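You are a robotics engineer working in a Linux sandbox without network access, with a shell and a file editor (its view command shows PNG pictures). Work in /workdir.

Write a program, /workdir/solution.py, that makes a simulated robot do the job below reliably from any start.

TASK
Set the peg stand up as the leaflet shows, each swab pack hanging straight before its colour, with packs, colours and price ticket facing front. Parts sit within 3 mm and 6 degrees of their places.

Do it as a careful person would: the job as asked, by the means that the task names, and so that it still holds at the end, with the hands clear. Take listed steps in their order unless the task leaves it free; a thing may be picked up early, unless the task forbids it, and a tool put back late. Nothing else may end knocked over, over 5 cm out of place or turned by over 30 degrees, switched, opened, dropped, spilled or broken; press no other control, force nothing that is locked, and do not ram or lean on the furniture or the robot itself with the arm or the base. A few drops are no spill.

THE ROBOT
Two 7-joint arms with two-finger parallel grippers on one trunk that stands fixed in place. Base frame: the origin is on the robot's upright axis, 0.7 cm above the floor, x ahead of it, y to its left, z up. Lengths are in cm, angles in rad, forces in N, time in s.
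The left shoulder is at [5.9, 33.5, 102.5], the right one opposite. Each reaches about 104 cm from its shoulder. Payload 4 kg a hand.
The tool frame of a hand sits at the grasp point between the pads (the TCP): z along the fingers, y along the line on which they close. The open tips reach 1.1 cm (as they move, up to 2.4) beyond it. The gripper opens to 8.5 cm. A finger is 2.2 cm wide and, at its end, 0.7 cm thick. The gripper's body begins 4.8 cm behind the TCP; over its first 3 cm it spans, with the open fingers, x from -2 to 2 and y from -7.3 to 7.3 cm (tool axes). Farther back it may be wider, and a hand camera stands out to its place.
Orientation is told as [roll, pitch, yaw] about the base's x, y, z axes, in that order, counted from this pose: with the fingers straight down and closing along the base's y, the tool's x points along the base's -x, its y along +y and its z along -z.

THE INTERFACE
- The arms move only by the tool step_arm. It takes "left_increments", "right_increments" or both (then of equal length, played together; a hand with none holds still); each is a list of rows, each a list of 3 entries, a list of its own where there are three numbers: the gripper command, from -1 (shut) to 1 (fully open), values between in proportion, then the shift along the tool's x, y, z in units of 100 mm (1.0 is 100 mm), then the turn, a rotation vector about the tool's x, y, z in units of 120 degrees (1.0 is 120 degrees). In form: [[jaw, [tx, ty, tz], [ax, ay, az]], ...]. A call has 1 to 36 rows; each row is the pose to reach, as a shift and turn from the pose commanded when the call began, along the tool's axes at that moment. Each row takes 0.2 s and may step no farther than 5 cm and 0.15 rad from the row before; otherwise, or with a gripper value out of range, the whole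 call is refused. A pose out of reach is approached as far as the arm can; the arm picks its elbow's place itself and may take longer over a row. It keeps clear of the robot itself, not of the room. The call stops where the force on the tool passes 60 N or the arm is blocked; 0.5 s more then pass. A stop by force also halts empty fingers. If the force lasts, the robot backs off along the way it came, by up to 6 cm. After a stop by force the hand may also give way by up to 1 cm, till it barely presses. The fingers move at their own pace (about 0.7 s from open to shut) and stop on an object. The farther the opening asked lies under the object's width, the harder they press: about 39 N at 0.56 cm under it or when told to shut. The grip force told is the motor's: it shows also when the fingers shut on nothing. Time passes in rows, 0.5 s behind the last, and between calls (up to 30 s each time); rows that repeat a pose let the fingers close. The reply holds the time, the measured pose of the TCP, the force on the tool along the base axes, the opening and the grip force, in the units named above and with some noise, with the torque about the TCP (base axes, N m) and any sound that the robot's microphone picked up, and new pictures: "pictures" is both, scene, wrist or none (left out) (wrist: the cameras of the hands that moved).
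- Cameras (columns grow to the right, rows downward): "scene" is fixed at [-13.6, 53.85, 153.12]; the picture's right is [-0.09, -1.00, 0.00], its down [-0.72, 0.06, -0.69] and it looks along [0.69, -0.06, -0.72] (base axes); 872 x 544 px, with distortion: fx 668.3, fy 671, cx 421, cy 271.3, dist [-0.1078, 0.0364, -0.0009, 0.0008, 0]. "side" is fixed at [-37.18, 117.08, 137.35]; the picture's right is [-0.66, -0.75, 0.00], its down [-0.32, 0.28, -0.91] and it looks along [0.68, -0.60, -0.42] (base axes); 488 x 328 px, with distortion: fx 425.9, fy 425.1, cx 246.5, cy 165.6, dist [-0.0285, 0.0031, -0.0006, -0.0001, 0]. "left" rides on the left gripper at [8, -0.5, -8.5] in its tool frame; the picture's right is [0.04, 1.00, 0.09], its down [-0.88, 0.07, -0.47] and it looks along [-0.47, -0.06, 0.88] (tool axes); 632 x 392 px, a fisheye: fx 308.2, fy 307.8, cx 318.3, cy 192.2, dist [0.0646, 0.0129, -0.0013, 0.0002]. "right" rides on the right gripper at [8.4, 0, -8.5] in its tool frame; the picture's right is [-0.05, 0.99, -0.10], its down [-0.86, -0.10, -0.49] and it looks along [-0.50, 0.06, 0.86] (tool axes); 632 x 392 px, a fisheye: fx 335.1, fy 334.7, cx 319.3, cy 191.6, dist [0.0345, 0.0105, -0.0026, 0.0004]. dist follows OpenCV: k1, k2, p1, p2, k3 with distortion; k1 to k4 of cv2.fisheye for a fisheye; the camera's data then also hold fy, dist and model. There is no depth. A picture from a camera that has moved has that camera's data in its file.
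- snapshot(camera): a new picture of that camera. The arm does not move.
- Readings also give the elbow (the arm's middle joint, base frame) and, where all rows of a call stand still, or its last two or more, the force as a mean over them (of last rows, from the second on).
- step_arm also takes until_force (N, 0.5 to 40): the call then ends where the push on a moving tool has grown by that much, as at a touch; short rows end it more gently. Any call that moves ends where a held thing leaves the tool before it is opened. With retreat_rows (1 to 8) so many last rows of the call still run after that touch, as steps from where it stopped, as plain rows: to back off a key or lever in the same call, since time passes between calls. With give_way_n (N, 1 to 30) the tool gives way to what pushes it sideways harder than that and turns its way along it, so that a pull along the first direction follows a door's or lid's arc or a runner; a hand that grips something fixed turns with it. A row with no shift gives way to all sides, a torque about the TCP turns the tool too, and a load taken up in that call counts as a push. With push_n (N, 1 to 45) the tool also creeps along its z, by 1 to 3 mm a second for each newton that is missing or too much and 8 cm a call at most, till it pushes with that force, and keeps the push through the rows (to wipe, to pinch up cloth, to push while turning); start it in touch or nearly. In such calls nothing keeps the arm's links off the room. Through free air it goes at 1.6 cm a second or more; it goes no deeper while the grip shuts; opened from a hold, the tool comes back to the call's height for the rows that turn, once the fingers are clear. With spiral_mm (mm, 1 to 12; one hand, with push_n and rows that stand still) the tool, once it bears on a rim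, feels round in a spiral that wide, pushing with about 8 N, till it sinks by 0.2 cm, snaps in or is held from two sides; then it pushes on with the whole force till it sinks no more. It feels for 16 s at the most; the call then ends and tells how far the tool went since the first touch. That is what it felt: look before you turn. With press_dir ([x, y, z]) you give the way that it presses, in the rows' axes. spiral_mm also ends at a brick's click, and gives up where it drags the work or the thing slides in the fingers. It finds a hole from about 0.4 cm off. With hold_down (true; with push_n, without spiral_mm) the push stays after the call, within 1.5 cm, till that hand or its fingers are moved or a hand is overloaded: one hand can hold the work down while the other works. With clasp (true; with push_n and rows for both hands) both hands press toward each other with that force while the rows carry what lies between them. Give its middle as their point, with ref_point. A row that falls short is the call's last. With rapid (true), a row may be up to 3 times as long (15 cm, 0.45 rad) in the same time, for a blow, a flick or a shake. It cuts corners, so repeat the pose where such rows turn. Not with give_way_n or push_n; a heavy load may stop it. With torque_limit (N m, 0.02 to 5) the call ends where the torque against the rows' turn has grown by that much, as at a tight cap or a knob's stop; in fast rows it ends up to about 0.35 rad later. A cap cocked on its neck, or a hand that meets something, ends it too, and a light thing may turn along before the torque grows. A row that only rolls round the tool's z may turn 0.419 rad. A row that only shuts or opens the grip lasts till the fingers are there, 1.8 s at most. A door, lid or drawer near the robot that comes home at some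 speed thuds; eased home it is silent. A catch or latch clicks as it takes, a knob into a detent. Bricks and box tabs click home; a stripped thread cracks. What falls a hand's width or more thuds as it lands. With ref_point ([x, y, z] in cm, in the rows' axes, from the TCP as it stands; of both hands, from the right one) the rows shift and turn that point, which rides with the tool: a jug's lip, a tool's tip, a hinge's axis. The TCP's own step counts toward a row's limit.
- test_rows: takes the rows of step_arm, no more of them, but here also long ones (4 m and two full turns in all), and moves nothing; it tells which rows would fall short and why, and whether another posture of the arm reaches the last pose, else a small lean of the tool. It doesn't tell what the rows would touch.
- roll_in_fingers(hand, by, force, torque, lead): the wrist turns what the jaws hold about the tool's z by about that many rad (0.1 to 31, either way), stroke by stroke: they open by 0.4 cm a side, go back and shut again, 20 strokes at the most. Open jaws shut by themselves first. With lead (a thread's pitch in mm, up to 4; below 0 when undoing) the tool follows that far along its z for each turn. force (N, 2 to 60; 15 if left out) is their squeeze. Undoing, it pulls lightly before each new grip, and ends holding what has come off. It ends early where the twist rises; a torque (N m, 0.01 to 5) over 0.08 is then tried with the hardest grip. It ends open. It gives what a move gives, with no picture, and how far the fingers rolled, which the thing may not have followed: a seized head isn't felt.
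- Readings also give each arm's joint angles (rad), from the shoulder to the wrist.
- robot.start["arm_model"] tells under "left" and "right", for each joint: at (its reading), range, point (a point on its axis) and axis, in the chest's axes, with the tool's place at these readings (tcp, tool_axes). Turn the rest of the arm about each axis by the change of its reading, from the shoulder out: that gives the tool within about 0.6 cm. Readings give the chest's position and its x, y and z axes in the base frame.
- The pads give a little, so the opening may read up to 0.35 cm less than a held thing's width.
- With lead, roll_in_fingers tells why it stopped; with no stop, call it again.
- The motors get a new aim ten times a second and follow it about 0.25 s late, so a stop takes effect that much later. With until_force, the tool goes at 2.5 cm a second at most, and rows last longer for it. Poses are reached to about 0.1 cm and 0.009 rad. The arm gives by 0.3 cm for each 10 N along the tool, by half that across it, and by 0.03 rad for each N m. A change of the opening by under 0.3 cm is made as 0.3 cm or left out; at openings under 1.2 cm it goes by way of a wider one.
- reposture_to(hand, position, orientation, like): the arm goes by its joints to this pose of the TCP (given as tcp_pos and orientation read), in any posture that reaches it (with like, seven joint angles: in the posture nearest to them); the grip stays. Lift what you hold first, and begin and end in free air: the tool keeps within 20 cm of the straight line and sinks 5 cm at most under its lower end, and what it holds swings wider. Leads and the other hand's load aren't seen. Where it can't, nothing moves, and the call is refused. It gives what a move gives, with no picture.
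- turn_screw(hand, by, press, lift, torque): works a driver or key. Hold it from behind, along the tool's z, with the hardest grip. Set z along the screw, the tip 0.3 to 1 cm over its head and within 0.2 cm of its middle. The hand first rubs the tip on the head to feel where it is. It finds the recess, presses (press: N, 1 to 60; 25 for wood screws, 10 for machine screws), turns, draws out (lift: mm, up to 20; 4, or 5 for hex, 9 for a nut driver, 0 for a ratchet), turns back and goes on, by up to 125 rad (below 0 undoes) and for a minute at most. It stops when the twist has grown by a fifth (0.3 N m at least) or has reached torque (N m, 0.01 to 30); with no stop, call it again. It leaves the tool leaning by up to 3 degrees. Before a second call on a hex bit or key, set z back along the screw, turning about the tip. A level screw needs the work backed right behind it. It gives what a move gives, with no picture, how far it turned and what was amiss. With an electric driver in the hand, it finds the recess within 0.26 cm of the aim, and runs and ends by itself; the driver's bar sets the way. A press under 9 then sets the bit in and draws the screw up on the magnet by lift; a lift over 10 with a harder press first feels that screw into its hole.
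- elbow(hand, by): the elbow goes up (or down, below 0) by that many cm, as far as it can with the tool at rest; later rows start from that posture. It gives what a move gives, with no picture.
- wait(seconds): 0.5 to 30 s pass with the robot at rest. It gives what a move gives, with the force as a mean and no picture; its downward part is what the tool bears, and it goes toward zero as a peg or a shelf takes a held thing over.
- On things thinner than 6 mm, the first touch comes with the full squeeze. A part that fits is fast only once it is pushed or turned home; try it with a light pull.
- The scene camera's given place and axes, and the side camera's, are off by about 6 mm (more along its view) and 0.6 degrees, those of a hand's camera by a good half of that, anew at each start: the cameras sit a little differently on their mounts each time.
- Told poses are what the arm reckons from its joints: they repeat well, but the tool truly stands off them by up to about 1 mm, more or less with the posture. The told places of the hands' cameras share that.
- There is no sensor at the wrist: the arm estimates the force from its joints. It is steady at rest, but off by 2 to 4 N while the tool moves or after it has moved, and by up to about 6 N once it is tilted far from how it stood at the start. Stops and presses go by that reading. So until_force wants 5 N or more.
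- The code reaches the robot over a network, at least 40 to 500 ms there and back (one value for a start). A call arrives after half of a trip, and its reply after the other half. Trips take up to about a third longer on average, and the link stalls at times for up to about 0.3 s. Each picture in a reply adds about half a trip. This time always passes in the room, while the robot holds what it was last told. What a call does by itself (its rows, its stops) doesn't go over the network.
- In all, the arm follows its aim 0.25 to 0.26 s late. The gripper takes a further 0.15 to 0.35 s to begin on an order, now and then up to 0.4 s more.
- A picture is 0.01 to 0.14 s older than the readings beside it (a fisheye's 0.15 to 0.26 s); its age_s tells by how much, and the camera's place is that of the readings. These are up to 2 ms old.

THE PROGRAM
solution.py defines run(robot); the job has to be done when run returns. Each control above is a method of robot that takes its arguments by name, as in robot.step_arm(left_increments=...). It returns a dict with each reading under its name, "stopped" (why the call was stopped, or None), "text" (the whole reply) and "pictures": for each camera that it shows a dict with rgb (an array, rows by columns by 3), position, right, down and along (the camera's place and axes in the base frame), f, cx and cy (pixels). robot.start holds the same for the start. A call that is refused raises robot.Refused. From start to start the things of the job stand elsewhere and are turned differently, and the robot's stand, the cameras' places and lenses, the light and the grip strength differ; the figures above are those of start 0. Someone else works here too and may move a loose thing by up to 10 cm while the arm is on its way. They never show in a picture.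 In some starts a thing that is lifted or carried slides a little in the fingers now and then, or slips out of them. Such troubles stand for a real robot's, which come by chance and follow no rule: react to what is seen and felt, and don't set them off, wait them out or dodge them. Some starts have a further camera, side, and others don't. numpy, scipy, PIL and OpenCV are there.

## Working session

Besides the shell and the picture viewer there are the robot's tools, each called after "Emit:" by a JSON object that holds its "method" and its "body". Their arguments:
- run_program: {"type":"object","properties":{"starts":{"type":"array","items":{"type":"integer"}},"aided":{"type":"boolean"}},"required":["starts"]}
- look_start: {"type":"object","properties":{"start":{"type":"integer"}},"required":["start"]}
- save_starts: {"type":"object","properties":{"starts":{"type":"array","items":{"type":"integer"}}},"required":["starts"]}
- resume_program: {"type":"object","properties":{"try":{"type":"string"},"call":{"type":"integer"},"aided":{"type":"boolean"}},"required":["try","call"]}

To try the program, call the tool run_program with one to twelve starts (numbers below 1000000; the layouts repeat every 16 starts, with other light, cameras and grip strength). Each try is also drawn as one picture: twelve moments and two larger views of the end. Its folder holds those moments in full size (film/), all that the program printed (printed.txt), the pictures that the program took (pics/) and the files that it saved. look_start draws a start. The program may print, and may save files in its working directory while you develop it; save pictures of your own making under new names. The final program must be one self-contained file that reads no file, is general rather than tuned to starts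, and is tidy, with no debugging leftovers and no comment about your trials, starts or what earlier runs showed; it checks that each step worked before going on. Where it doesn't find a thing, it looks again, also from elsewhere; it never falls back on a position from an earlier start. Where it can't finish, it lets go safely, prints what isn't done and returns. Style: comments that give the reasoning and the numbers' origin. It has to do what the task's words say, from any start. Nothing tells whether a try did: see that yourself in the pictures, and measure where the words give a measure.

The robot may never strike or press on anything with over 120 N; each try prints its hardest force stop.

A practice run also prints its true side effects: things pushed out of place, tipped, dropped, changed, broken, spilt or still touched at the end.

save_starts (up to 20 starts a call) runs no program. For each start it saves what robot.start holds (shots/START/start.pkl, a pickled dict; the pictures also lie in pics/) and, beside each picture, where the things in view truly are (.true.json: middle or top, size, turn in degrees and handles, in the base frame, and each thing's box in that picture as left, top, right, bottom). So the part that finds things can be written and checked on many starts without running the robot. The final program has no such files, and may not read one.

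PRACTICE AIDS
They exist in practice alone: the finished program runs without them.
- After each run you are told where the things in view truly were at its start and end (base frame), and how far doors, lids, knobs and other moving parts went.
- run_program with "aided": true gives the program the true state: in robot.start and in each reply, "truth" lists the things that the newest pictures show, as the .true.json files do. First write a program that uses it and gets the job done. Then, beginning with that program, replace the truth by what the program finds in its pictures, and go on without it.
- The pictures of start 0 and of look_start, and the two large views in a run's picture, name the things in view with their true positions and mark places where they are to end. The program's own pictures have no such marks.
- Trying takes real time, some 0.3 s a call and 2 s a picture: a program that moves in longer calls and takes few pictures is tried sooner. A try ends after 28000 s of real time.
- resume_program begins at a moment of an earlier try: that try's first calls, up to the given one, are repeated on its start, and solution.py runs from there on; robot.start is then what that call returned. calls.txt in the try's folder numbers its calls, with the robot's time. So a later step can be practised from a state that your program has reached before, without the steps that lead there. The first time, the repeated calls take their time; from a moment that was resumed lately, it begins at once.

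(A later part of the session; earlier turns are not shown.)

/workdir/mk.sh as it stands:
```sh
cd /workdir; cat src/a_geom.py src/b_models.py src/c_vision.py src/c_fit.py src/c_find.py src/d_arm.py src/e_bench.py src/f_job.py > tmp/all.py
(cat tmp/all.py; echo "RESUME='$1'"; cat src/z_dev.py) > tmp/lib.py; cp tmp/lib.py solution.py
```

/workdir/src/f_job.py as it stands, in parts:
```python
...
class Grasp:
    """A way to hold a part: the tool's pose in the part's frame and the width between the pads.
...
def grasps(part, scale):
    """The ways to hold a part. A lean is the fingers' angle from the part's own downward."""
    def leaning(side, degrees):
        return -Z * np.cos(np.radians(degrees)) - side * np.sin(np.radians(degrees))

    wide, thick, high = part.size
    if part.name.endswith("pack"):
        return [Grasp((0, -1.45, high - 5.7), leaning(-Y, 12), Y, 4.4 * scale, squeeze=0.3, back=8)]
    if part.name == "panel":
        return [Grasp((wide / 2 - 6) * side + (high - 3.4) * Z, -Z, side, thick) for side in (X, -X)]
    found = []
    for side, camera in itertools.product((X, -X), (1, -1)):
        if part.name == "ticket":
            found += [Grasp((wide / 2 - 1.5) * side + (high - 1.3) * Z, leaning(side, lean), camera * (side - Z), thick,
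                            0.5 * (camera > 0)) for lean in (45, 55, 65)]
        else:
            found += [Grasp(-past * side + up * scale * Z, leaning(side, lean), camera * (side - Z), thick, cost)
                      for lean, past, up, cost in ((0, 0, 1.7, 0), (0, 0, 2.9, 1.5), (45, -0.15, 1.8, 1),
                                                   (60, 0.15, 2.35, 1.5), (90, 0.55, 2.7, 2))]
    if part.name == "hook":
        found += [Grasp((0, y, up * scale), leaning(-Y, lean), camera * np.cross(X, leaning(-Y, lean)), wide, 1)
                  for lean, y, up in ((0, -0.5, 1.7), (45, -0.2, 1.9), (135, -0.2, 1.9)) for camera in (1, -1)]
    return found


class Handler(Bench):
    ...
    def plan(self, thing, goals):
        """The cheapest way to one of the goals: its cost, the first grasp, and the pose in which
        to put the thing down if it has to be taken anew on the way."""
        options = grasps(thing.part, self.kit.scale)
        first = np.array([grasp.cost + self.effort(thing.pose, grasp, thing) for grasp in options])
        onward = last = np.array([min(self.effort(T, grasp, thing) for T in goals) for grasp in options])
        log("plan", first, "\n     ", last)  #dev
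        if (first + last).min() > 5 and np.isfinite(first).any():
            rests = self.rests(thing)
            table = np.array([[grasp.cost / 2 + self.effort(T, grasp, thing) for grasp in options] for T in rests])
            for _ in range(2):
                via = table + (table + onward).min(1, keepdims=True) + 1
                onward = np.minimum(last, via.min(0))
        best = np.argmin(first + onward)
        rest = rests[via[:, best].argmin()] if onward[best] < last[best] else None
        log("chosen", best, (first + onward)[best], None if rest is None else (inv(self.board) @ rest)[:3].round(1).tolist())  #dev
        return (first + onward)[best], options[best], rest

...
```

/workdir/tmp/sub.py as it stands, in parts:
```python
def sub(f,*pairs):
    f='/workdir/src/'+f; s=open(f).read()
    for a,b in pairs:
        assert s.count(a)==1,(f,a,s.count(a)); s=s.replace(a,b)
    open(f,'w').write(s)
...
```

```bash
cd /workdir && cat src/d_arm.py src/e_bench.py src/z_dev.py
```

```text
# ---------------------------------------------------------------- the arm

FULL_OPENING = 8.5
FINGERS_DOWN = np.diag([-1.0, 1, -1])               # the tool's axes at orientation zero
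ROW_STEP, ROW_ANGLE, MOST_ROWS = 3.5, 0.14, 36      # a row may go 5 cm and 0.15 rad


def tip_reach(opening):
    """How far the tips stand beyond the TCP: they swing on links, 1.1 cm open, 2.4 cm shut."""
    return np.sqrt(5.75 ** 2 - (opening / 2 - 0.55) ** 2) - 3.3


def finger_boxes(opening):
    """Both fingers in the tool frame, as pictures show them: tip, root and the link behind it."""
    y, z = opening / 2, tip_reach(opening)
    joint, knuckle = np.array([0, y + 1.3, z - 4.3]), np.array([0, 5.5 + 0.23 * y, z - 9.9])
    finger = (Boxes.spanning((-1.1, 1.1, y, y + 0.75, z - 0.7, z),
                             (-1.1, 1.1, y, y + 1.35, z - 4.0, z - 0.7),
                             (-1.4, 1.4, y - 0.3, y + 1.5, z - 6.5, z - 4.0))
              + Boxes(frame((joint + knuckle) / 2, joint - knuckle, X),
                      (1.5, 0.85, norm(joint - knuckle) / 2 + 0.3)))
    return finger + finger.at(turn(np.pi * Z))


def hand_boxes(opening):
    """The fingers, the palm, the wrist, the plug and the housing on its sides, and the camera."""
    return finger_boxes(opening) + Boxes.spanning(
        (-2, 2, -4.3, 4.3, -10.3, -4.8), (-3.8, 3.8, -3.8, 3.8, -34, -10.3),
        (-5.4, -3, -1.7, 1.7, -12, -8.4), (3, 7.7, -4.6, 4.6, -16.5, -14.1),
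        (5.5, 10.5, -2, 2, -12.3, -7.8))


class Arm:
    """The left arm, which does the whole job, and its last readings."""

    def __init__(self, robot):
        self.robot, self.jaw = robot, 1.0
        self.note(robot.start)
        model = robot.start["arm_model"]["left"]
        points = np.array(model["point"] + [model["tcp"]]) + robot.start["chest position"]
        self.shoulder = np.r_[points[0, :2], points[1, 2]]
        self.upper, self.fore, self.hand = (norm(points[i + 2] - points[i]) for i in (1, 3, 5))
        self.limits = np.array(model["range"])

    def note(self, reply):
        spin = Rotation.from_euler("xyz", reply["left_orientation"]).as_matrix()
        self.tool = self.aim = pose(reply["left_tcp_pos"], spin @ FINGERS_DOWN)
        self.opening = reply["left_width"]
        self.force = np.array(reply["left_contact_force"])
        self.joints = np.array(reply["left_joint angles"])
        self.stopped = reply["stopped"]

    # -- what the arm can reach

    def wrist(self, T):
        """The wrist's place, from the shoulder, with the tool at T."""
        return T[:3, 3] - self.hand * T[:3, 2] - self.shoulder

    def posture(self, T, like=None):
        """The handiest joint angles for T and their strain; None and infinity if out of reach.

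        The arm is taken as ball joint, hinge, ball joint (true to about 1 cm), with turns about
        z and y by turns. The third joint is free, so its values are tried one by one.
        """
        w = self.wrist(T)
        bend = (w @ w - self.upper ** 2 - self.fore ** 2) / (2 * self.upper * self.fore)
        if abs(bend) > 0.98:
            return None, np.inf
        q3 = np.linspace(-1.5, 1.5, 31)
        q4 = np.full_like(q3, np.arccos(bend))
        out, aside = self.fore * np.sin(q4) * (np.cos(q3), np.sin(q3))
        ahead = np.sqrt(np.maximum(w[0] ** 2 + w[1] ** 2 - aside ** 2, 0))
        q2 = np.arctan2(ahead, w[2]) - np.arctan2(out, self.upper + self.fore * bend)
        q1 = np.arctan2(aside, ahead) - heading(w)
        forearm = (Rotation.from_euler("ZY", np.c_[-q1, q2])
                   * Rotation.from_euler("ZY", np.c_[q3, q4]))
        M = forearm.inv().as_matrix() @ T[:3, :3]
        q5, q7 = np.arctan2(M[:, 1, 2], M[:, 0, 2]), np.arctan2(-M[:, 2, 1], M[:, 2, 0])
        q6 = np.arccos(M[:, 2, 2].clip(-1, 1))
        q = np.r_[np.c_[q1, q2, q3, q4, q5, q6, q7],
                  np.c_[q1, q2, q3, q4, wrap(q5 + np.pi), -q6, wrap(q7 + np.pi)]]
        strain = np.where(np.tile(ahead, 2) > 3, self.strain(q), np.inf)
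        best = np.argmin(strain if like is None else strain + 2 * ((q - like) ** 2).sum(1))
        return (q[best], strain[best]) if np.isfinite(strain[best]) else (None, np.inf)

    def strain(self, q):
        """Low with the elbow up, the forearm unrolled and every joint far from its ends."""
        spare = np.minimum(q - self.limits[:, 0], self.limits[:, 1] - q)
        near_end = (np.maximum(0.5 - spare, 0) ** 2).sum(-1)
        strain = q[..., 2] ** 2 + 0.5 * q[..., 4] ** 2 + 0.08 * q[..., 6] ** 2 + 12 * near_end
        return np.where(spare.min(-1) > 0.03, strain, np.inf)

    def within_reach(self, T):
        """T, shifted level as far as needed for an elbow that is neither straight nor folded."""
        w = self.wrist(T)
        least, most = (np.sqrt(max(d ** 2 - w[2] ** 2, 15 ** 2))
                       for d in (26.5, self.upper + self.fore - 2))
        out = norm(w[:2])
        return pose(level(heading(w)) * (np.clip(out, least, most) - out)) @ T

    # -- moving

    def play(self, poses, **options):
        """Run through the poses, one a row; False if something stopped the arm.

        Rows count from the pose last commanded, the aim. It is known as long as the arm got there.
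        """
        for first in range(0, len(poses), MOST_ROWS):
            goals = poses[first:first + MOST_ROWS]
            rows = [[self.jaw, (S[:3, 3] / 10).tolist(), (rotvec(S) / np.radians(120)).tolist()]
                    for S in inv(self.aim) @ goals]
            self.note(self.robot.step_arm(left_increments=rows, **options))
            if self.stopped:
                return False
            if self.is_at(goals[-1]):
                self.aim = goals[-1]
        return True

    def line(self, *goals, step=ROW_STEP, angle=ROW_ANGLE, **options):
        """Go straight from goal to goal."""
        legs = zip((self.aim,) + goals, goals)
        return self.play([T for A, B in legs for T in between(A, B, step, angle)], **options)

    def is_at(self, T):
        return norm(T[:3, 3] - self.tool[:3, 3]) < 0.8 and norm(rotvec(inv(T) @ self.tool)) < 0.05

    def grip(self, opening):
        self.jaw = float(np.clip(2 * opening / FULL_OPENING - 1, -1, 1))
        self.play([self.aim] * 2)

    def swing(self, A, B):
        """Poses from A to B round the shoulder, turning the way that the last joint allows."""
        def split(T):
            across = np.cross(-Z, T[:3, 2])
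            lean = unit(across) * np.arctan2(norm(across), -T[2, 2])
            outward = heading(self.wrist(T))        # where the last joint is in mid range
            twist = outward + wrap(heading((turn(-lean) @ T)[:3, 0]) - outward)
            place = T[:3, 3] - self.shoulder
            return np.r_[lean, twist, heading(place), norm(place[:2]), place[2]]

        a, b = split(A), split(B)
        d = b - a
        length = norm([d[4] * max(a[5], b[5]), d[5], d[6]])
        n = int(max(length / ROW_STEP, (norm(d[:3]) + abs(d[3])) / ROW_ANGLE)) + 1
        return [self.within_reach(pose(self.shoulder + v[5] * level(v[4]) + v[6] * Z) @ turn(v[:3])
                                  @ frame((0, 0, 0), -Z, level(v[3])))
                for v in np.linspace(a, b, n + 1)[1:-1]] + [B]

    def reposture(self, T, joints):
        """Go to T by the joints, ending near these angles; nothing moves if that is refused."""
        spin = Rotation.from_matrix(T[:3, :3] @ FINGERS_DOWN).as_euler("xyz")
        log("reposture", self.joints, joints, self.is_at(T))  #dev
        with contextlib.suppress(self.robot.Refused):
            self.note(self.robot.reposture_to(hand="left", position=T[:3, 3].tolist(),
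                                              orientation=spin.tolist(), like=joints.tolist()))


# ---------------------------------------------------------------- looking and getting about

# Poses of the hand in the board's frame: place, the side that the camera is on, and the fingers'
# lean toward that side (degrees). The survey keeps 5 cm over the panel, the tallest part. The
# views of the foot differ in side and lean as much as they can, which shows how the camera sits.
SURVEY = (((-12, -15, 25), 180, 15), ((-36, -12, 25), 180, 15), ((-28, 11, 26), 90, 0),
          ((0, -2, 27), 90, 15), ((24, -6, 25), 90, 20), ((6, -14, 25), 0, 10))
FOOT_VIEWS = (((4, 0, 9), 0, -15), ((0, 0, 10), 0, 25), ((-2, 0, 10), 90, 10),
              ((0, 0, 10), 180, 25), ((-4, 0, 9), 180, -15))
AREA = np.array([(-56, -22), (44, 24)])     # where parts may be: the board and the bench round it


def hand_pose(place, side, lean):
    side, lean = level(np.radians(side)), np.radians(lean)
    return frame(place, side * np.sin(lean) - Z * np.cos(lean), side)


class Thing:
    """A part at a pose."""

    def __init__(self, part, T, merit=1.0):
        self.part, self.pose, self.merit = part, T, merit

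    @property
    def middle(self):
        return apply(self.pose, self.part.middle)

    @property
    def solid(self):
        return self.part.solid.at(self.pose)


class Bench:
    """What is known of the workplace, and the ways to look at it and to move over it."""

    def __init__(self, robot):
        self.robot, self.arm = robot, Arm(robot)
        self.mount, self.white = np.eye(4), (200, 200, 200)
        self.lens = inv(self.arm.tool) @ View(robot.start["pictures"]["left"]).told
        self.board, self.kit = None, Kit(0.97)
        self.loose, self.built = [], []
        self.load = None                    # the Thing in the hand, with its pose in the tool frame

    def obstacles(self, but=None):
        things = [thing.solid for thing in self.loose + self.built if thing is not but]
        return sum(things, self.kit.fittings.at(self.board))

    def body(self):
        """The hand with what it holds, in the tool frame."""
        return hand_boxes(self.arm.opening) + (self.load.solid if self.load else NO_BOXES)

    def room(self, poses):
        """The least room that the hand and its load have at these poses."""
        body, around = self.body(), self.obstacles() + (self.kit.leaflet + self.kit.ground).at(self.board)
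        return min(body.at(T).gap(around) for T in poses)

    def go(self, goal):
        """Go to a pose in free air: directly if it is near and the way is clear, else over the top
        of everything, which is safe even if something has been moved meanwhile."""
        arm = self.arm
        wanted = arm.posture(goal)[0]
        if wanted is None:
            raise Failed("a pose is out of reach")
        way = arm.swing(arm.aim, goal)
        near = norm(goal[:3, 3] - arm.aim[:3, 3]) < 30 and arm.strain(arm.joints) < 2
        if not near or self.room(way) < min(2.5, self.room([arm.aim, goal]) - 0.2):
            def raised(T):
                return arm.within_reach(shift(z=max(height - T[2, 3], 0)) @ T)

            corners = self.body().corners()
            height = self.obstacles().corners()[:, 2].max() + 3.5 - min((corners @ T[2, :3]).min() for T in way)
            start, over = raised(arm.aim), raised(goal)
            self.follow([start] + arm.swing(start, over))
            # Left to itself the arm drifts toward its joints' ends; set it right while up here.
            posture = arm.posture(over, like=wanted)[0]
            if posture is not None and (not arm.is_at(over) or abs(arm.joints - posture).max() > 0.7):
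                arm.reposture(over, posture)
            if not arm.is_at(over):
                raise Failed("the arm did not get over its goal")
            way = [goal]
        self.follow(way + [goal])
        if not arm.is_at(goal):
            raise Failed("the arm fell short of its goal")

    def follow(self, way):
        if not self.arm.line(*way):
            raise Failed(f"the arm was stopped on its way ({self.arm.stopped})")

    # -- pictures

    def look(self):
        picture = self.robot.snapshot(camera="left")["pictures"]["left"]
        return View(picture, self.arm.tool, self.arm.opening).correct(self.mount, self.white)

    def tour(self, poses):
        """Pictures from those of the poses that can be reached, each raised till it has room."""
        views = []
        for T in poses:
            for up in range(0, 20, 3):
                goal = self.arm.within_reach(shift(z=up) @ T)
                if self.room([goal]) > 3 and self.arm.posture(goal)[1] < 3:
                    self.go(goal)
                    views.append(self.look())
                    break
        return views

    def viewpoint(self, target, direction, distance):
        """A handy pose with the camera that way from the target, as near as there is room for."""
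        outward = np.degrees(heading(target - self.arm.shoulder))
        options = []
        for far, side, lean in itertools.product((0, 4, 9, 15), range(-120, 121, 30), (-15, 0, 15, 30, 45)):
            T = hand_pose((0, 0, 0), outward + side, lean)
            T[:3, 3] = target + (distance + far) * unit(direction) - (T @ self.lens)[:3, 3]
            # The target shows best a little above the picture's middle, clear of the fingers.
            across, down, _ = unit(apply(inv(T @ self.lens), target))
            if abs(across) < 0.55 and abs(down + 0.08) < 0.25:
                cost = (self.arm.posture(T)[1] + far / 6 + across ** 2 + 8 * (down + 0.08) ** 2
                        + 0.15 * norm(rotvec(inv(T) @ self.arm.tool)))
                options.append((cost, T))
        for cost, T in sorted(options, key=lambda option: option[0]):
            if cost < 6 and self.room([T, shift(z=8) @ T]) > 3 and np.allclose(self.arm.within_reach(T), T):
                return T
        return None

    def look_at(self, target, directions, distance):
        views = []
        for direction in directions:
            T = self.viewpoint(target, direction, distance)
            views += self.tour([] if T is None else [T])
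        return views

    # -- the board and the camera

    def fit_foot(self, views, reaches):
        """Fit the foot's pose, the kit's scale and the camera's mount to all the views at once."""
        def board(x):
            return self.board @ shift(*x[:3]) @ turn(x[3] * Z)

        x, share = fit(self.kit.foot, views, lambda x: board(x) @ np.diag([1 + x[4]] * 3 + [1]),
                       (3, 3, 2, 0.06, 0.03) + (0.4,) * 3 + (0.007,) * 3, reaches,
                       sum((thing.solid for thing in self.loose), NO_BOXES), lambda x: nudge(x[5:]))
        self.board, self.kit, self.mount = board(x), Kit(self.kit.scale * (1 + x[4])), nudge(x[5:])
        log("foot", x, share, self.kit.scale, self.board[:3, 3], np.degrees(heading(self.board[:3, 0])))  #dev
        return share

    def find_board(self):
        """Find the board roughly from the fixed cameras, then exactly from above, and its parts."""
        pictures = [View(picture) for picture in self.robot.start["pictures"].values()]
        heights = self.arm.shoulder[2] - np.arange(20, 42, 2)
        for _ in range(3):
            self.board = rough_boards(pictures, self.arm.shoulder, heights)[0]
            views = self.tour([self.board @ hand_pose(*view) for view in SURVEY])
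            if views and self.fit_foot(views, (30, 22, 15, 10, 6, 4, 3, 2)) > 0.5:
                break
            pictures += views
            self.kit, self.mount = Kit(0.97), np.eye(4)
        else:
            raise Failed("the stand's foot was not found")
        # The brighter part of the board's label, between its letters, is white paper.
        label = plane(self.board, *self.kit.scale * np.linspace((-5, -12.8), (5, -11.4), 20).T).reshape(-1, 3)
        colours = np.concatenate([sample(view.rgb, view.pixels(label)) for view in views])
        self.white = np.median(colours[colours[:, 2] >= np.quantile(colours[:, 2], 0.7)], 0)
        self.take_stock([view.correct(self.mount, self.white) for view in views])
        views += self.tour([self.board @ hand_pose(*view) for view in FOOT_VIEWS])
        self.fit_foot(views, (14, 9, 6, 4, 3, 2))

    # -- the parts

    def find(self, part, views, area):
        """Bring the list of loose things up to date for this part in this area of the board's frame."""
        def in_area(thing):
            place = apply(inv(self.board), thing.middle)[:2]
            return ((place > area[0] - 1) & (place < area[1] + 1)).all()

        self.loose = [thing for thing in self.loose if thing.part.name != part.name or not in_area(thing)]
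        hook, cell, found = part.name == "hook", 0.4, []
        # A hook may rest askew across an edge; the other parts stand on their undersides.
        doubt = (0.5, 0.5, 0.5, 0.06, 0.06, 0.06) if hook else (0.5, 0.5, 0.05, 0.02, 0.005, 0.1)
        grid = plane(np.eye(4), *(np.arange(*ends, cell) for ends in area.T))
        height = part.stances[0][1]
        grid[..., 2] = self.kit.floor(grid) + height
        for spot in spots(part.paint, views, apply(self.board, grid), cell, 7 if hook else 3):
            showing = [view for view in views if view.paint_at(part.paint, spot[None])[0, 1] > 0.5]
            nearest = sorted(showing, key=lambda view: norm(view.camera[:3, 3] - spot))[:4]
            for stance, _ in part.stances:
                T = search(part, nearest, pose(spot - height * Z) @ stance, 0.5 * hook)
                T, share = refine(part, nearest, T, self.obstacles(), doubt)
                found.append(Thing(part, T, share ** 2 * cover(part, nearest, T[None])[0]))
                found[-1].dev = share, nearest  #dev
        for thing in sorted(found, key=lambda thing: -thing.merit):
            if thing.merit > 0.07 and in_area(thing) and all(
                    norm(thing.middle - other.middle) > max(0.6 * part.size[0], 2.2)
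                    for other in self.loose if other.part.name == part.name):
                self.loose.append(thing)
                report(self, "found", thing, thing.dev[1], thing.dev[0], sorted([round(float(t.merit), 2) for t in found if norm(t.middle - thing.middle) < 2.2])[::-1][:3])  #dev

    def take_stock(self, views):
        kit, done = self.kit, [thing.part.name for thing in self.built]
        self.loose = []
        for part in (kit.panel, *kit.packs.values(), kit.ticket, kit.hook):
            if done.count(part.name) < (len(NOTCHES) if part is kit.hook else 1):
                self.find(part, views, AREA)

    def inspect(self, thing):
        """Look closely from three sides for a part where it was last seen, and round about.

        Gives the nearest such thing that is there now, or None.
        """
        part = self.kit.named(thing.part.name)
        if part is self.kit.hook:
            across, target, distance = level(heading(thing.middle - self.arm.shoulder) + QUARTER), thing.middle, 20
        else:
            across, target = thing.pose[:3, 1], apply(thing.pose, 0.7 * part.size[2] * Z)
            distance = 16 + 0.5 * part.size[2]
        across = across * np.sign(across @ ((self.arm.tool @ self.lens)[:3, 3] - target))
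        views = self.look_at(target, [Z + 0.5 * across, Z, Z - 0.5 * across], distance)
        place = apply(inv(self.board), thing.middle)[:2]
        if len(views) < 2:
            raise Failed(f"there is no room to look at the {part.name}")
        self.find(part, views, (place + [[-11], [11]]).clip(*AREA))
        near = [other for other in self.loose if other.part is part and norm(other.middle - thing.middle) < 13]
        thing = min(near, key=lambda other: norm(other.middle - thing.middle), default=None)
        if thing and part is not self.kit.hook and frontness(part, views, thing.pose) < 0:
            thing.pose = thing.pose @ turn(np.pi * Z)
        return thing


import pickle, time, traceback, os, inspect as _insp
np.set_printoptions(precision=3,suppress=True,linewidth=220)
_D=dict(n=0,t=0,pics=[],truth={},k=0,out=None)
def log(*a):
    if _D['out'] is None: _D['out']=open('dbg.txt','w')
    print('[%d %.0fs]'%(_D['n'],_D['t']),*[round(float(x),3) if isinstance(x,(float,np.floating)) else x for x in a],file=_D['out'],flush=True)
class Rec:
    def __init__(s,r): s._r=r; s.start=r.start; s.Refused=r.Refused
    def __getattr__(s,name):
        f=getattr(s._r,name)
        def call(**k):
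            _D['n']+=1; d=f(**k); _D['t']=d.get('time_s',_D['t'])
            if name=='snapshot':
                a=_D['job'].arm; _D['truth']=d.get('truth',[])
                _D['pics'].append(dict(tag='/'.join(x.function for x in _insp.stack(0)[2:6]),n=_D['n'],pic=d['pictures'][k['camera']],tool=a.tool,w=a.opening,truth=d.get('truth',[])))
            else:
                extra=[l for l in d['text'].split('\n') if not l.startswith(('left','right','time_s','chest'))]
                if d['stopped'] or extra: log('   >>',str(d['stopped'])[:50 if 'changed by as' in str(d['stopped']) else 200],[l[:150] for l in extra if str(d['stopped'])[:20] not in l])
            return d
        return call
def _crop(v,part,T,centre,half):
    c=v.pixels(apply(T,centre)[None])[0]; k=160/half
    A=np.array([[k,0,k*(half-c[0])],[0,k,k*(half-c[1])]]); im=cv2.warpAffine((255*(v.rgb*200/v.white/255).clip(0,1)**.7).astype(np.uint8)[:,:,::-1],A,(320,320),flags=cv2.INTER_CUBIC)
    P=apply(T,part.outline(apply(inv(T),v.camera[:3,3]))[0]); P=P[~v.fingers.hide(P,v.camera[:3,3])]
    for p in v.pixels(P): cv2.circle(im,tuple(np.int32((A@np.r_[p,1])*16).tolist()),16,(255,0,255) if 'green' in part.name else (0,255,0),-1,cv2.LINE_AA,4)
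    return im
def report(job,tag,thing,views,*more):
    T=thing.pose; C=thing.part.solid.corners(); c=(C.min(0)+C.max(0))/2; mid=apply(T,c); key=thing.part.name.split()[0]
    tr=[t for t in _D['truth'] if key in t['name'].split()]; e=''
    if tr:
        t=min(tr,key=lambda t:norm(t['centre']-mid)); e='ERR %s yaw %.0f/%s tilt %.0f/%s'%(((mid-t['centre'])@job.board[:3,:3]).round(2),np.degrees(heading(T[:3,0])),t.get('yaw'),np.degrees(np.arccos(T[2,2].clip(-1,1))),t.get('tilt'))
    L=inv(job.board)@T; log('#%d'%_D['k'],tag,thing.part.name,'m%.2f'%thing.merit,L[:3,3].round(2),np.degrees(rotvec(L)).round(1),*more,e)
    for v in views[:3]:
        px=v.pixels(apply(T,C)).clip(0,(632,392)); im=_crop(v,thing.part,T,c,np.clip(abs(px-v.pixels(mid[None])).max()*1.15,30,200))
        cv2.putText(im,'%d %s'%(_D['k'],tag),(3,14),0,.5,(0,255,255),1,cv2.LINE_AA); _D.setdefault('crops',[]).append((_D['k'],tag,thing.part.name,cv2.imencode('.jpg',im)[1]))
    _D['k']+=1
def checkpoint(job,name):
    r=job.robot; job.robot=job.arm.robot=None
    for t in job.loose+job.built: t.__dict__.pop('dev',None)
    def flat(t): return None if t is None else (t.part.name,t.pose,t.merit)
    st={k:v for k,v in job.__dict__.items() if k not in('arm','kit','loose','built','load','grasp')}
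    pickle.dump((st,job.arm.__dict__,job.kit.scale,[flat(t) for t in job.loose],[flat(t) for t in job.built],flat(job.load),_D['n']),open('cp_%s.pkl'%name,'wb'))
    job.robot=job.arm.robot=r; log('CHECKPOINT',name,'cpu %.0f'%time.process_time())
def restore(path,robot):
    st,arm,k,loose,built,load,n=pickle.load(open(path,'rb')); job=Job.__new__(Job); job.__dict__.update(st); job.arm=Arm.__new__(Arm); job.arm.__dict__.update(arm); job.kit=Kit(k)
    mk=lambda t:t and Thing(job.kit.named(t[0]),*t[1:]); job.loose=[mk(t) for t in loose]; job.built=[mk(t) for t in built]; job.load=mk(load); job.robot=job.arm.robot=robot; _D['n']=n
    return job
def run(robot):
    robot=Rec(robot); job=_D['job']=restore(RESUME,robot) if RESUME else Job(robot)
    try: job.run()
    except Exception: log(traceback.format_exc()); raise
    finally:
        pickle.dump(_D['pics'],open('log.pkl','wb')); pickle.dump(_D.get('crops',[]),open('crops.pkl','wb')); checkpoint(job,'end')
```

```bash
cd /workdir; cat tmp/t16.py; cat tmp/dv.py; cat tmp/sub.py; cat tmp/hist.py; cat tmp/crops.py; cat tmp/truth.py; ls runs
```

```text
from dv import *
import lib,json,glob
_l=lib.log; lib.log=lambda *a:None
class R: pass
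def job(s):
    T={}
    for f in glob.glob(f'/workdir/shots/{s}/pics/*.true.json'):
        for t in json.load(open(f))['things']: T[(t['name'],tuple(t['centre']))]=t
    T=list(T.values()); r=R(); r.start=pickle.load(open(f'/workdir/shots/{s}/start.pkl','rb')); J=Job(r)
    k=[t for t in T if t['name']=='back panel'][0]['size'][0]/19; J.kit=K=Kit(k); f=[t for t in T if t['name']=='stand foot']
    J.board=tpose(f[0],k) if f else tpose([t for t in T if t['name'].startswith('green')][0],k)@shift(-30.5*k,-.2*k)
    for t in T:
        n={'back panel':'panel','peg hook':'hook','price ticket':'ticket'}.get(t['name'],t['name'].replace(' swab','') if 'pack' in t['name'] else None)
        if not n: continue
        P=tpose(t,k)
        if t['tilt']>45:
            P=pose(t['centre'])@turn(np.random.default_rng(s).uniform(0,6.28)*Z)@turn(QUARTER*Y)@shift(0,2.5*k,-1.9*k)
        J.loose.append(Thing(K.named(n),P))
    J.stripes=COLOURS; return J
if __name__=='__main__':
  for s in range(16):
    J=job(s); out=[]
    for name in STEPS:
        th=sorted([t for t in J.loose if t.part.name==name],key=lambda t:(t.pose[2,2]>.7,round(t.middle[0])))[0]
        P=J.places(name); G=[b.pose@h for b,h in P]; t0=time.time(); c,g,rest=J.plan(th,G)
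        i=[np.allclose(g.pose,o.pose) for o in grasps(th.part,J.kit.scale)].index(True)
        out.append('%s%s %.1f g%d%s'%(name[:2],'L' if th.pose[2,2]<.7 else '',c,i,' REST %.0fs'%(time.time()-t0) if rest is not None else ''))
        T=min(G,key=lambda T:J.effort(T,g,th))
        if name=='ticket':
            hb=hand_boxes(g.width+1); st=sum((t.solid for t in J.built),NO_BOXES)
            out.append(np.array([hb.at(T@shift(x,0,z)@g.pose).gap(st) for x,z in ((0,0),(-.7,.7),(-.7,2.2))]))
            if s in(0,9): print([[round(float(v),1) for v in (J.effort(th.pose,o,th),J.effort(T,o,th),hb.at(T@shift(-.7,0,2.2)@turn(.12*Y*np.sign(o.pose[0,3]),(6,0,0))@o.pose).gap(st))] for o in grasps(th.part,J.kit.scale)])
        J.loose.remove(th); th.pose=T; J.built.append(th)
    print(s,*out,sep=' | ')
import sys; sys.path.insert(0,'/workdir/tmp')
from lib import *; import pickle,time
np.set_printoptions(precision=2,suppress=True,linewidth=200)
cal=pickle.load(open('/workdir/tmp/cal.pkl','rb'))
def load(s):
    L=pickle.load(open(f'/workdir/runs/005_start{s}/log.pkl','rb')); B,k,M=cal[s]; T={}
    for e in L:
        for t in e['truth']:
            if 'foot_top_z' in t: T[(t['name'],tuple(np.round(np.array(t['centre'])/1.5)) if t['name']=='peg hook' else 0)]=t
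    return L,B,k,M,list(T.values())
def tpose(t,k):
    T=pose(np.r_[t['centre'][:2],t['foot_top_z'][0]])@turn(np.radians(t['yaw'])*Z)
    if t['name']=='peg hook': T=T@shift(y=2.5*k)
    if 'pack' in t['name']: T=T@shift(y=.7*k)
    return T
def views(L,B,k,M):
    V=[View(e['pic'],e['tool'],e['w']).correct(M,(200,)*3) for e in L]
    P=plane(B,np.arange(-5,5,.2)*k,np.arange(-12.8,-11.4,.2)*k).reshape(-1,3)
    lab=np.concatenate([sample(v.rgb,v.pixels(P)) for v in V[:4]]); w=np.median(lab[lab[:,2]>np.quantile(lab[:,2],.6)],0)
    return [v.correct(M,w) for v in V]
def tile(ims,cols,out):
    ims=list(ims)
    while len(ims)%cols: ims.append(ims[0]*0)
    cv2.imwrite(out,np.vstack([np.hstack(ims[i:i+cols]) for i in range(0,len(ims),cols)]))
def crop(v,part,Ts,half=50,k=4,cols=((0,255,0),(0,0,255),(255,255,0)),centre=None):
    c=v.pixels(apply(Ts[0],part.solid.corners().mean(0) if centre is None else centre)[None])[0]
    A=np.array([[k,0,k*(half-c[0])],[0,k,k*(half-c[1])]]); im=cv2.warpAffine((255*(v.rgb*200/v.white/255).clip(0,1)**.7).astype(np.uint8)[:,:,::-1],A,(2*half*k,)*2,flags=cv2.INTER_CUBIC)
    for T,col in zip(Ts,cols):
        P=part.outline(apply(inv(T),v.camera[:3,3]))[0]
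        for p in v.pixels(apply(T,P)): cv2.circle(im,tuple(np.int32((A@np.r_[p,1])*16)),20,col,-1,cv2.LINE_AA,4)
    return im
def runlog(name,cp='end'):
    d='/workdir/runs/'+name; st,arm,k,loose,built,ld,n=pickle.load(open(d+'/cp_%s.pkl'%cp,'rb')); L=pickle.load(open(d+'/log.pkl','rb'))
    for e in L: e['v']=View(e['pic'],e['tool'],e['w']).correct(st['mount'],st['white'])
    st.update(k=k,loose=loose,built=built); return st,L
def show(v): return (255*(v.rgb*200/v.white/255).clip(0,1)**.7).astype(np.uint8)[:,:,::-1].copy()
def sub(f,*pairs):
    f='/workdir/src/'+f; s=open(f).read()
    for a,b in pairs:
        assert s.count(a)==1,(f,a,s.count(a)); s=s.replace(a,b)
    open(f,'w').write(s)
def span(f,a,b,new):
    f='/workdir/src/'+f; s=open(f).read(); assert s.count(a)==1,(a,s.count(a)); i=s.index(a); j=s.index(b,i+1) if b else len(s)
    open(f,'w').write(s[:i]+new+s[j:])
import sys,pickle,glob,numpy as np
for d in sorted(glob.glob('/workdir/runs/'+sys.argv[1])):
    last=None
    for e in pickle.load(open(d+'/log.pkl','rb')):
        cur=[(t['centre'],t.get('yaw'),t.get('tilt')) for t in e['truth'] if sys.argv[2] in t['name']]
        if cur and cur!=last: print(d[-10:],e['n'],e['tag'],cur); last=cur
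import sys,pickle,cv2,numpy as np,glob,re
# crops.py 'run glob' regex-on-"k tag name" [cols]
ims=[]
for d in sorted(glob.glob('/workdir/runs/'+sys.argv[1])):
    for k,tag,name,j in pickle.load(open(d+'/crops.pkl','rb')):
        if re.search(sys.argv[2],f'{k} {tag} {name}'):
            im=cv2.imdecode(j,1); cv2.putText(im,d.split('start')[-1],(3,314),0,.5,(0,255,255),1,cv2.LINE_AA); ims.append(im)
print(len(ims)); ims=ims[:30]; cols=min(6,len(ims))
while len(ims)%cols: ims.append(ims[0]*0)
cv2.imwrite('/workdir/tmp/a.jpg',np.vstack([np.hstack(ims[i:i+cols]) for i in range(0,len(ims),cols)]))
import json,glob,numpy as np,pickle,sys
for s in map(int,sys.argv[1:]):
    T={}
    for f in glob.glob(f'shots/{s}/pics/*.true.json'):
        for t in json.load(open(f))['things']:
            T[(t['name'],tuple(t['centre']))]=t
    d=pickle.load(open(f'shots/{s}/start.pkl','rb'))
    b=[t for t in T.values() if t['name'] in('stand foot','peg stand board')]
    sc=[t for t in T.values() if t['name']=='back panel'][0]['size'][0]/19
    if not b:
        g=[t for t in T.values() if t['name'].startswith('green')][0]
        a=np.radians(g['yaw']);R=np.array([[np.cos(a),-np.sin(a)],[np.sin(a),np.cos(a)]])
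        b=dict(yaw=g['yaw'],centre=list(np.array(g['centre'][:2])-R@[30.5,-.5]*sc),foot_top_z=g['foot_top_z'])
    else: b=sorted(b,key=lambda t:t['name'])[-1]
    a=np.radians(b['yaw']);R=np.array([[np.cos(a),-np.sin(a)],[np.sin(a),np.cos(a)]])
    print('start',s,np.round(b['centre'],1),b['yaw'],'sc %.3f'%sc,b['foot_top_z'],d['left_tcp_pos'],d['right_tcp_pos'],'side' in d['pictures'])
    for k in sorted(T):
        t=T[k]
        if t is b: continue
        p=R.T@(np.array(t['centre'][:2])-b['centre'][:2])
        print('   %-12s'%t['name'][:16],np.round(p/sc,1),(t['yaw']-b['yaw']+180)%360-180,t['tilt'],np.round(np.array(t['foot_top_z'])-b['foot_top_z'][0],1))
002_start15
004_start4
005_start0
005_start1
005_start10
005_start11
005_start13
005_start14
005_start2
005_start3
005_start5
005_start6
005_start7
005_start8
006_start4
007_start4
008_start5
009_start0
010_start0
011_start0
012_start0
012_start9
```

View /workdir/start0/pics/000_scene.png

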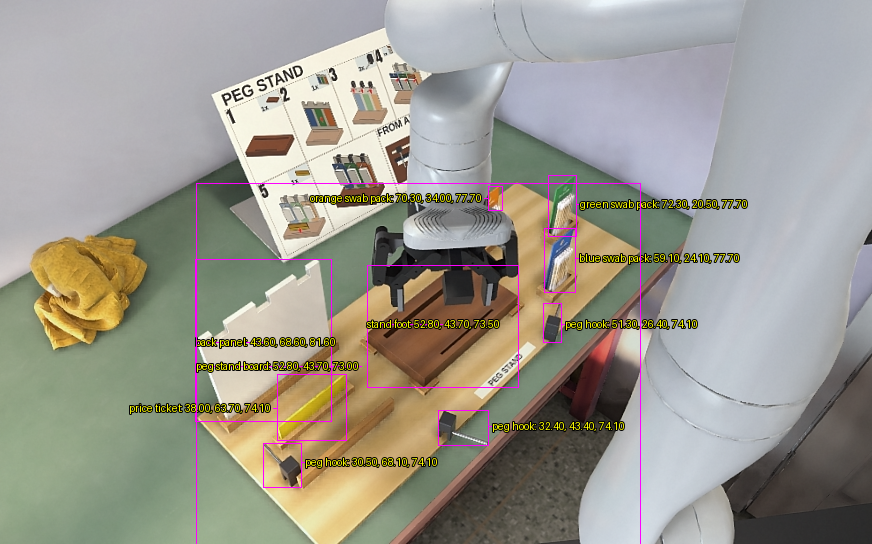

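```bash
cd /workdir && ls runs/012_start9 runs/012_start9/film; ls runs/012_start9/pics | tail -8; sh mk.sh; cd tmp; time python t16.py; cd ..; python tmp/truth.py 0 9
```

```text
runs/012_start9:
calls.txt
cp_board.pkl
cp_end.pkl
cp_s1.pkl
cp_s2.pkl
cp_s3.pkl
cp_s4.pkl
cp_s5.pkl
cp_s6.pkl
cp_s7.pkl
cp_s8.pkl
crops.pkl
dbg.txt
film
film.png
log.pkl
pics
printed.txt
solution.py

runs/012_start9/film:
00_0s.png
01_32s.png
02_59s.png
03_86s.png
04_112s.png
05_145s.png
06_186s.png
07_236s.png
08_296s.png
09_375s.png
10_468s.png
11_561s.png
306_left.json
306_left.png
311_left.json
311_left.png
317_left.json
317_left.png
319_left.json
319_left.png
[[0.6, inf, -0.4], [0.8, inf, 0.2], [inf, inf, 0.6], [1.1, inf, -0.4], [1.2, 4.1, 0.2], [1.4, inf, 0.6], [inf, inf, 0.6], [inf, inf, 1.1], [inf, inf, 1.5], [inf, inf, 0.6], [inf, 2.8, 1.1], [inf, 2.0, 1.5]]
0 | pa 0.3 g0 | ho 2.8 g1 | ho 1.7 g0 | ho 0.9 g0 | bl 0.6 g0 | gr 1.2 g0 | or 1.2 g0 | ti 5.4 g4 | [ 0.19 -0.32 -0.42]
1 | pa 0.3 g0 | ho 1.0 g0 | ho 0.8 g0 | ho 1.0 g5 | bl 0.6 g0 | gr 1.2 g0 | or 1.3 g0 | ti 4.6 g4 | [ 0.15 -0.36 -0.45]
2 | pa 0.3 g0 | hoL 3.2 g12 | ho 1.8 g0 | ho 1.0 g0 | bl 0.7 g0 | gr 1.3 g0 | or 1.4 g0 | ti 4.8 g4 | [ 0.14 -0.37 -0.46]
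3 | pa 0.3 g0 | ho 0.9 g5 | ho 0.6 g0 | ho 0.6 g0 | bl 0.7 g0 | gr 1.8 g0 | or 1.8 g0 | ti 6.5 g0 REST 0s | [-0.6  -1.14 -1.23]
4 | pa 0.3 g0 | ho 1.2 g0 | ho 0.8 g0 | ho 1.1 g5 | bl 0.5 g0 | gr 1.1 g0 | or 1.1 g0 | ti 4.0 g4 | [ 0.19 -0.31 -0.41]
5 | pa 0.3 g0 | hoL inf g0 | ho 0.8 g0 | ho 0.9 g5 | bl 0.7 g0 | gr 1.7 g0 | or 1.8 g0 | ti 6.5 g0 REST 0s | [-0.6  -1.14 -1.23]
6 | pa 0.3 g0 | hoL 4.0 g13 | hoL 8.6 g14 REST 2s | ho 0.8 g5 | bl 0.6 g0 | gr 1.5 g0 | or 1.5 g0 | ti 6.1 g0 REST 0s | [-0.57 -1.11 -1.2 ]
7 | pa 0.3 g0 | hoL inf g0 | ho 3.2 g5 | ho 3.4 g1 | bl 1.0 g0 | gr 1.5 g0 | or 1.5 g0 | ti 5.0 g4 | [ 0.12 -0.38 -0.48]
8 | pa 0.3 g0 | ho 1.9 g0 | ho 1.5 g0 | ho 1.5 g5 | bl 1.1 g0 | gr 1.9 g0 | or 1.9 g0 | ti 6.6 g0 REST 0s | [-0.6  -1.14 -1.23]
[[0.7, inf, -0.5], [0.9, inf, 0.1], [inf, inf, 0.5], [1.2, inf, -0.5], [1.3, inf, 0.1], [1.6, 3.7, 0.5], [inf, inf, 0.5], [inf, inf, 1.0], [inf, inf, 1.4], [inf, inf, 0.5], [inf, inf, 1.0], [inf, 2.2, 1.4]]
9 | pa 0.3 g0 | ho 1.0 g5 | ho 2.2 g5 | ho 0.9 g5 | bl 0.8 g0 | gr 1.5 g0 | or 1.5 g0 | ti 5.3 g5 | [0.64 0.16 0.06]
10 | pa 0.3 g0 | ho 0.9 g5 | ho 1.8 g0 | ho 0.9 g5 | bl 1.2 g0 | gr 1.8 g0 | or 1.7 g0 | ti 4.7 g5 | [0.61 0.14 0.04]
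11 | pa 0.3 g0 | ho 1.5 g0 | ho 0.8 g5 | ho 1.5 g0 | bl 0.9 g0 | gr 1.3 g0 | or 1.2 g0 | ti 3.8 g4 | [ 0.17 -0.34 -0.44]
12 | pa 0.3 g0 | hoL 3.4 g12 | ho 1.2 g5 | ho 1.2 g0 | bl 0.7 g0 | gr 1.6 g0 | or 1.6 g0 | ti 6.3 g0 REST 0s | [-0.58 -1.12 -1.21]
13 | pa 0.3 g0 | ho 0.8 g5 | ho 3.1 g6 | ho 0.9 g5 | bl 1.1 g0 | gr 1.9 g0 | or 1.8 g0 | ti 4.8 g5 | [0.6  0.13 0.02]
14 | pa 0.3 g0 | hoL inf g0 | hoL inf g0 | ho 2.1 g5 | bl 1.1 g0 | gr 1.6 g0 | or 1.5 g0 | ti 4.7 g5 | [0.65 0.17 0.07]
15 | pa 0.3 g0 | ho 2.3 g0 | ho 1.9 g0 | ho 1.6 g0 | bl 1.1 g0 | gr 1.7 g0 | or 1.6 g0 | ti 4.5 g5 | [0.64 0.16 0.06]
start 0 [52.8 43.7 73.5] -49.0 sc 0.995 [72.2, 74.7] [33.53, 47.01, 100.47] [37.36, 4.22, 100.81] True
   back panel   [-25.    9.4] -180.0 0 [ 0.  18.8]
   blue swab pack [19.  -8.1] 0.0 0 [ 0.  11.1]
   green swab pack [30.5 -0.5] 0.0 0 [ 0.  11.1]
   orange swab pack [18.9  6.9] 0.0 0 [ 0.  11.1]
   peg hook     [-33.2  -0.8] 179.0 0 [0.  3.7]
   peg hook     [-13.2 -15.7] 20.0 0 [0.  3.7]
   peg hook     [ 12.1 -12.5] 112.0 0 [0.  3.7]
   peg stand board [0. 0.] 0.0 0 [-0.9  2.5]
   price ticket [-24.9   2. ] -180.0 0 [0.  3.9]
start 9 [46.3 53.5 74.9] -40.0 sc 0.953 [73.7, 76.2] [36.63, 52.84, 106.29] [37.12, 6.09, 106.89] True
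   back panel   [-24.9   9.6] -180.0 0 [ 0.  18.1]
   blue swab pack [19.  -8.2] 0.0 0 [ 0.  10.7]
   green swab pack [30.6 -0.8] 0.0 0 [ 0.  10.7]
   orange swab pack [19.   6.8] 0.0 0 [ 0.  10.7]
   peg hook     [-34.9  -9.7] -89.0 0 [0.  3.6]
   peg hook     [ -5.2 -13. ] 77.0 0 [0.  3.6]
   peg hook     [  6.5 -14. ] -78.0 0 [0.  3.6]
   peg stand board [0. 0.] 0.0 0 [-0.9  2.5]
   price ticket [-25.1   2.1] -180.0 0 [0.  3.8]
real	0m11.677s
user	0m11.678s
sys	0m0.077s
```

```bash
cd /workdir/tmp && cat > e1.py <<'EOF'
from sub import *
sub('f_job.py',
("""            found += [Grasp((wide / 2 - 1.5) * side + (high - 1.3) * Z, leaning(side, lean), camera * (side - Z), thick,
                            0.5 * (camera > 0)) for lean in (45, 55, 65)]""",
"""            found += [Grasp((wide / 2 - 1.05) * side + (high - 1.25) * Z, leaning(side, lean), camera * (side - Z), thick,
                            0.5 * (camera > 0) + (65 - lean) / 15) for lean in (50, 55, 60, 65)]"""),
("via = table + (table + onward).min(1, keepdims=True) + 1","via = table + (table + onward).min(1, keepdims=True) + (1 if thing.part.name == \"hook\" else 4)"))
EOF
python e1.py; sed -i 's/if s in(0,9): print/if s in(3,): print/' t16.py; sh ../mk.sh; python t16.py | sed 's/| pa.*| or/ or/'
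```

```text
0  or 1.2 g0 | ti 5.2 g0 | [ 0.16 -0.36 -0.46]
1  or 1.3 g0 | ti 4.0 g5 | [ 0.44 -0.06 -0.16]
2  or 1.4 g0 | ti 4.0 g5 | [ 0.43 -0.07 -0.17]
[[0.8, inf, 0.1], [0.9, inf, 0.3], [inf, inf, 0.5], [inf, inf, 0.7], [1.2, inf, 0.1], [1.3, 3.0, 0.3], [1.5, inf, 0.5], [1.6, inf, 0.7], [inf, inf, 1.0], [inf, inf, 1.2], [inf, inf, 1.4], [inf, inf, 1.6], [inf, inf, 1.0], [inf, 1.9, 1.2], [inf, 2.1, 1.4], [inf, 2.2, 1.6]]
3  or 1.8 g0 | ti 5.0 g5 | [ 0.37 -0.14 -0.24]
4  or 1.1 g0 | ti 3.8 g5 | [ 0.49 -0.02 -0.12]
5  or 1.8 g0 | ti 5.5 g5 | [ 0.37 -0.14 -0.24]
6  or 1.5 g0 | ti 9.7 g7 REST 0s | [0.91 0.43 0.33]
7  or 1.5 g0 | ti 4.0 g5 | [ 0.41 -0.09 -0.19]
8  or 1.9 g0 | ti 4.8 g5 | [ 0.37 -0.14 -0.24]
9  or 1.5 g0 | ti 3.9 g5 | [ 0.4 -0.1 -0.2]
10  or 1.7 g0 | ti 3.6 g5 | [ 0.38 -0.12 -0.22]
11  or 1.2 g0 | ti 3.3 g5 | [ 0.46 -0.05 -0.15]
12  or 1.6 g0 | ti 5.5 g5 | [ 0.39 -0.11 -0.21]
13  or 1.8 g0 | ti 3.6 g5 | [ 0.37 -0.13 -0.23]
14  or 1.5 g0 | ti 3.6 g5 | [ 0.41 -0.09 -0.19]
15  or 1.6 g0 | ti 3.5 g5 | [ 0.4 -0.1 -0.2]
```

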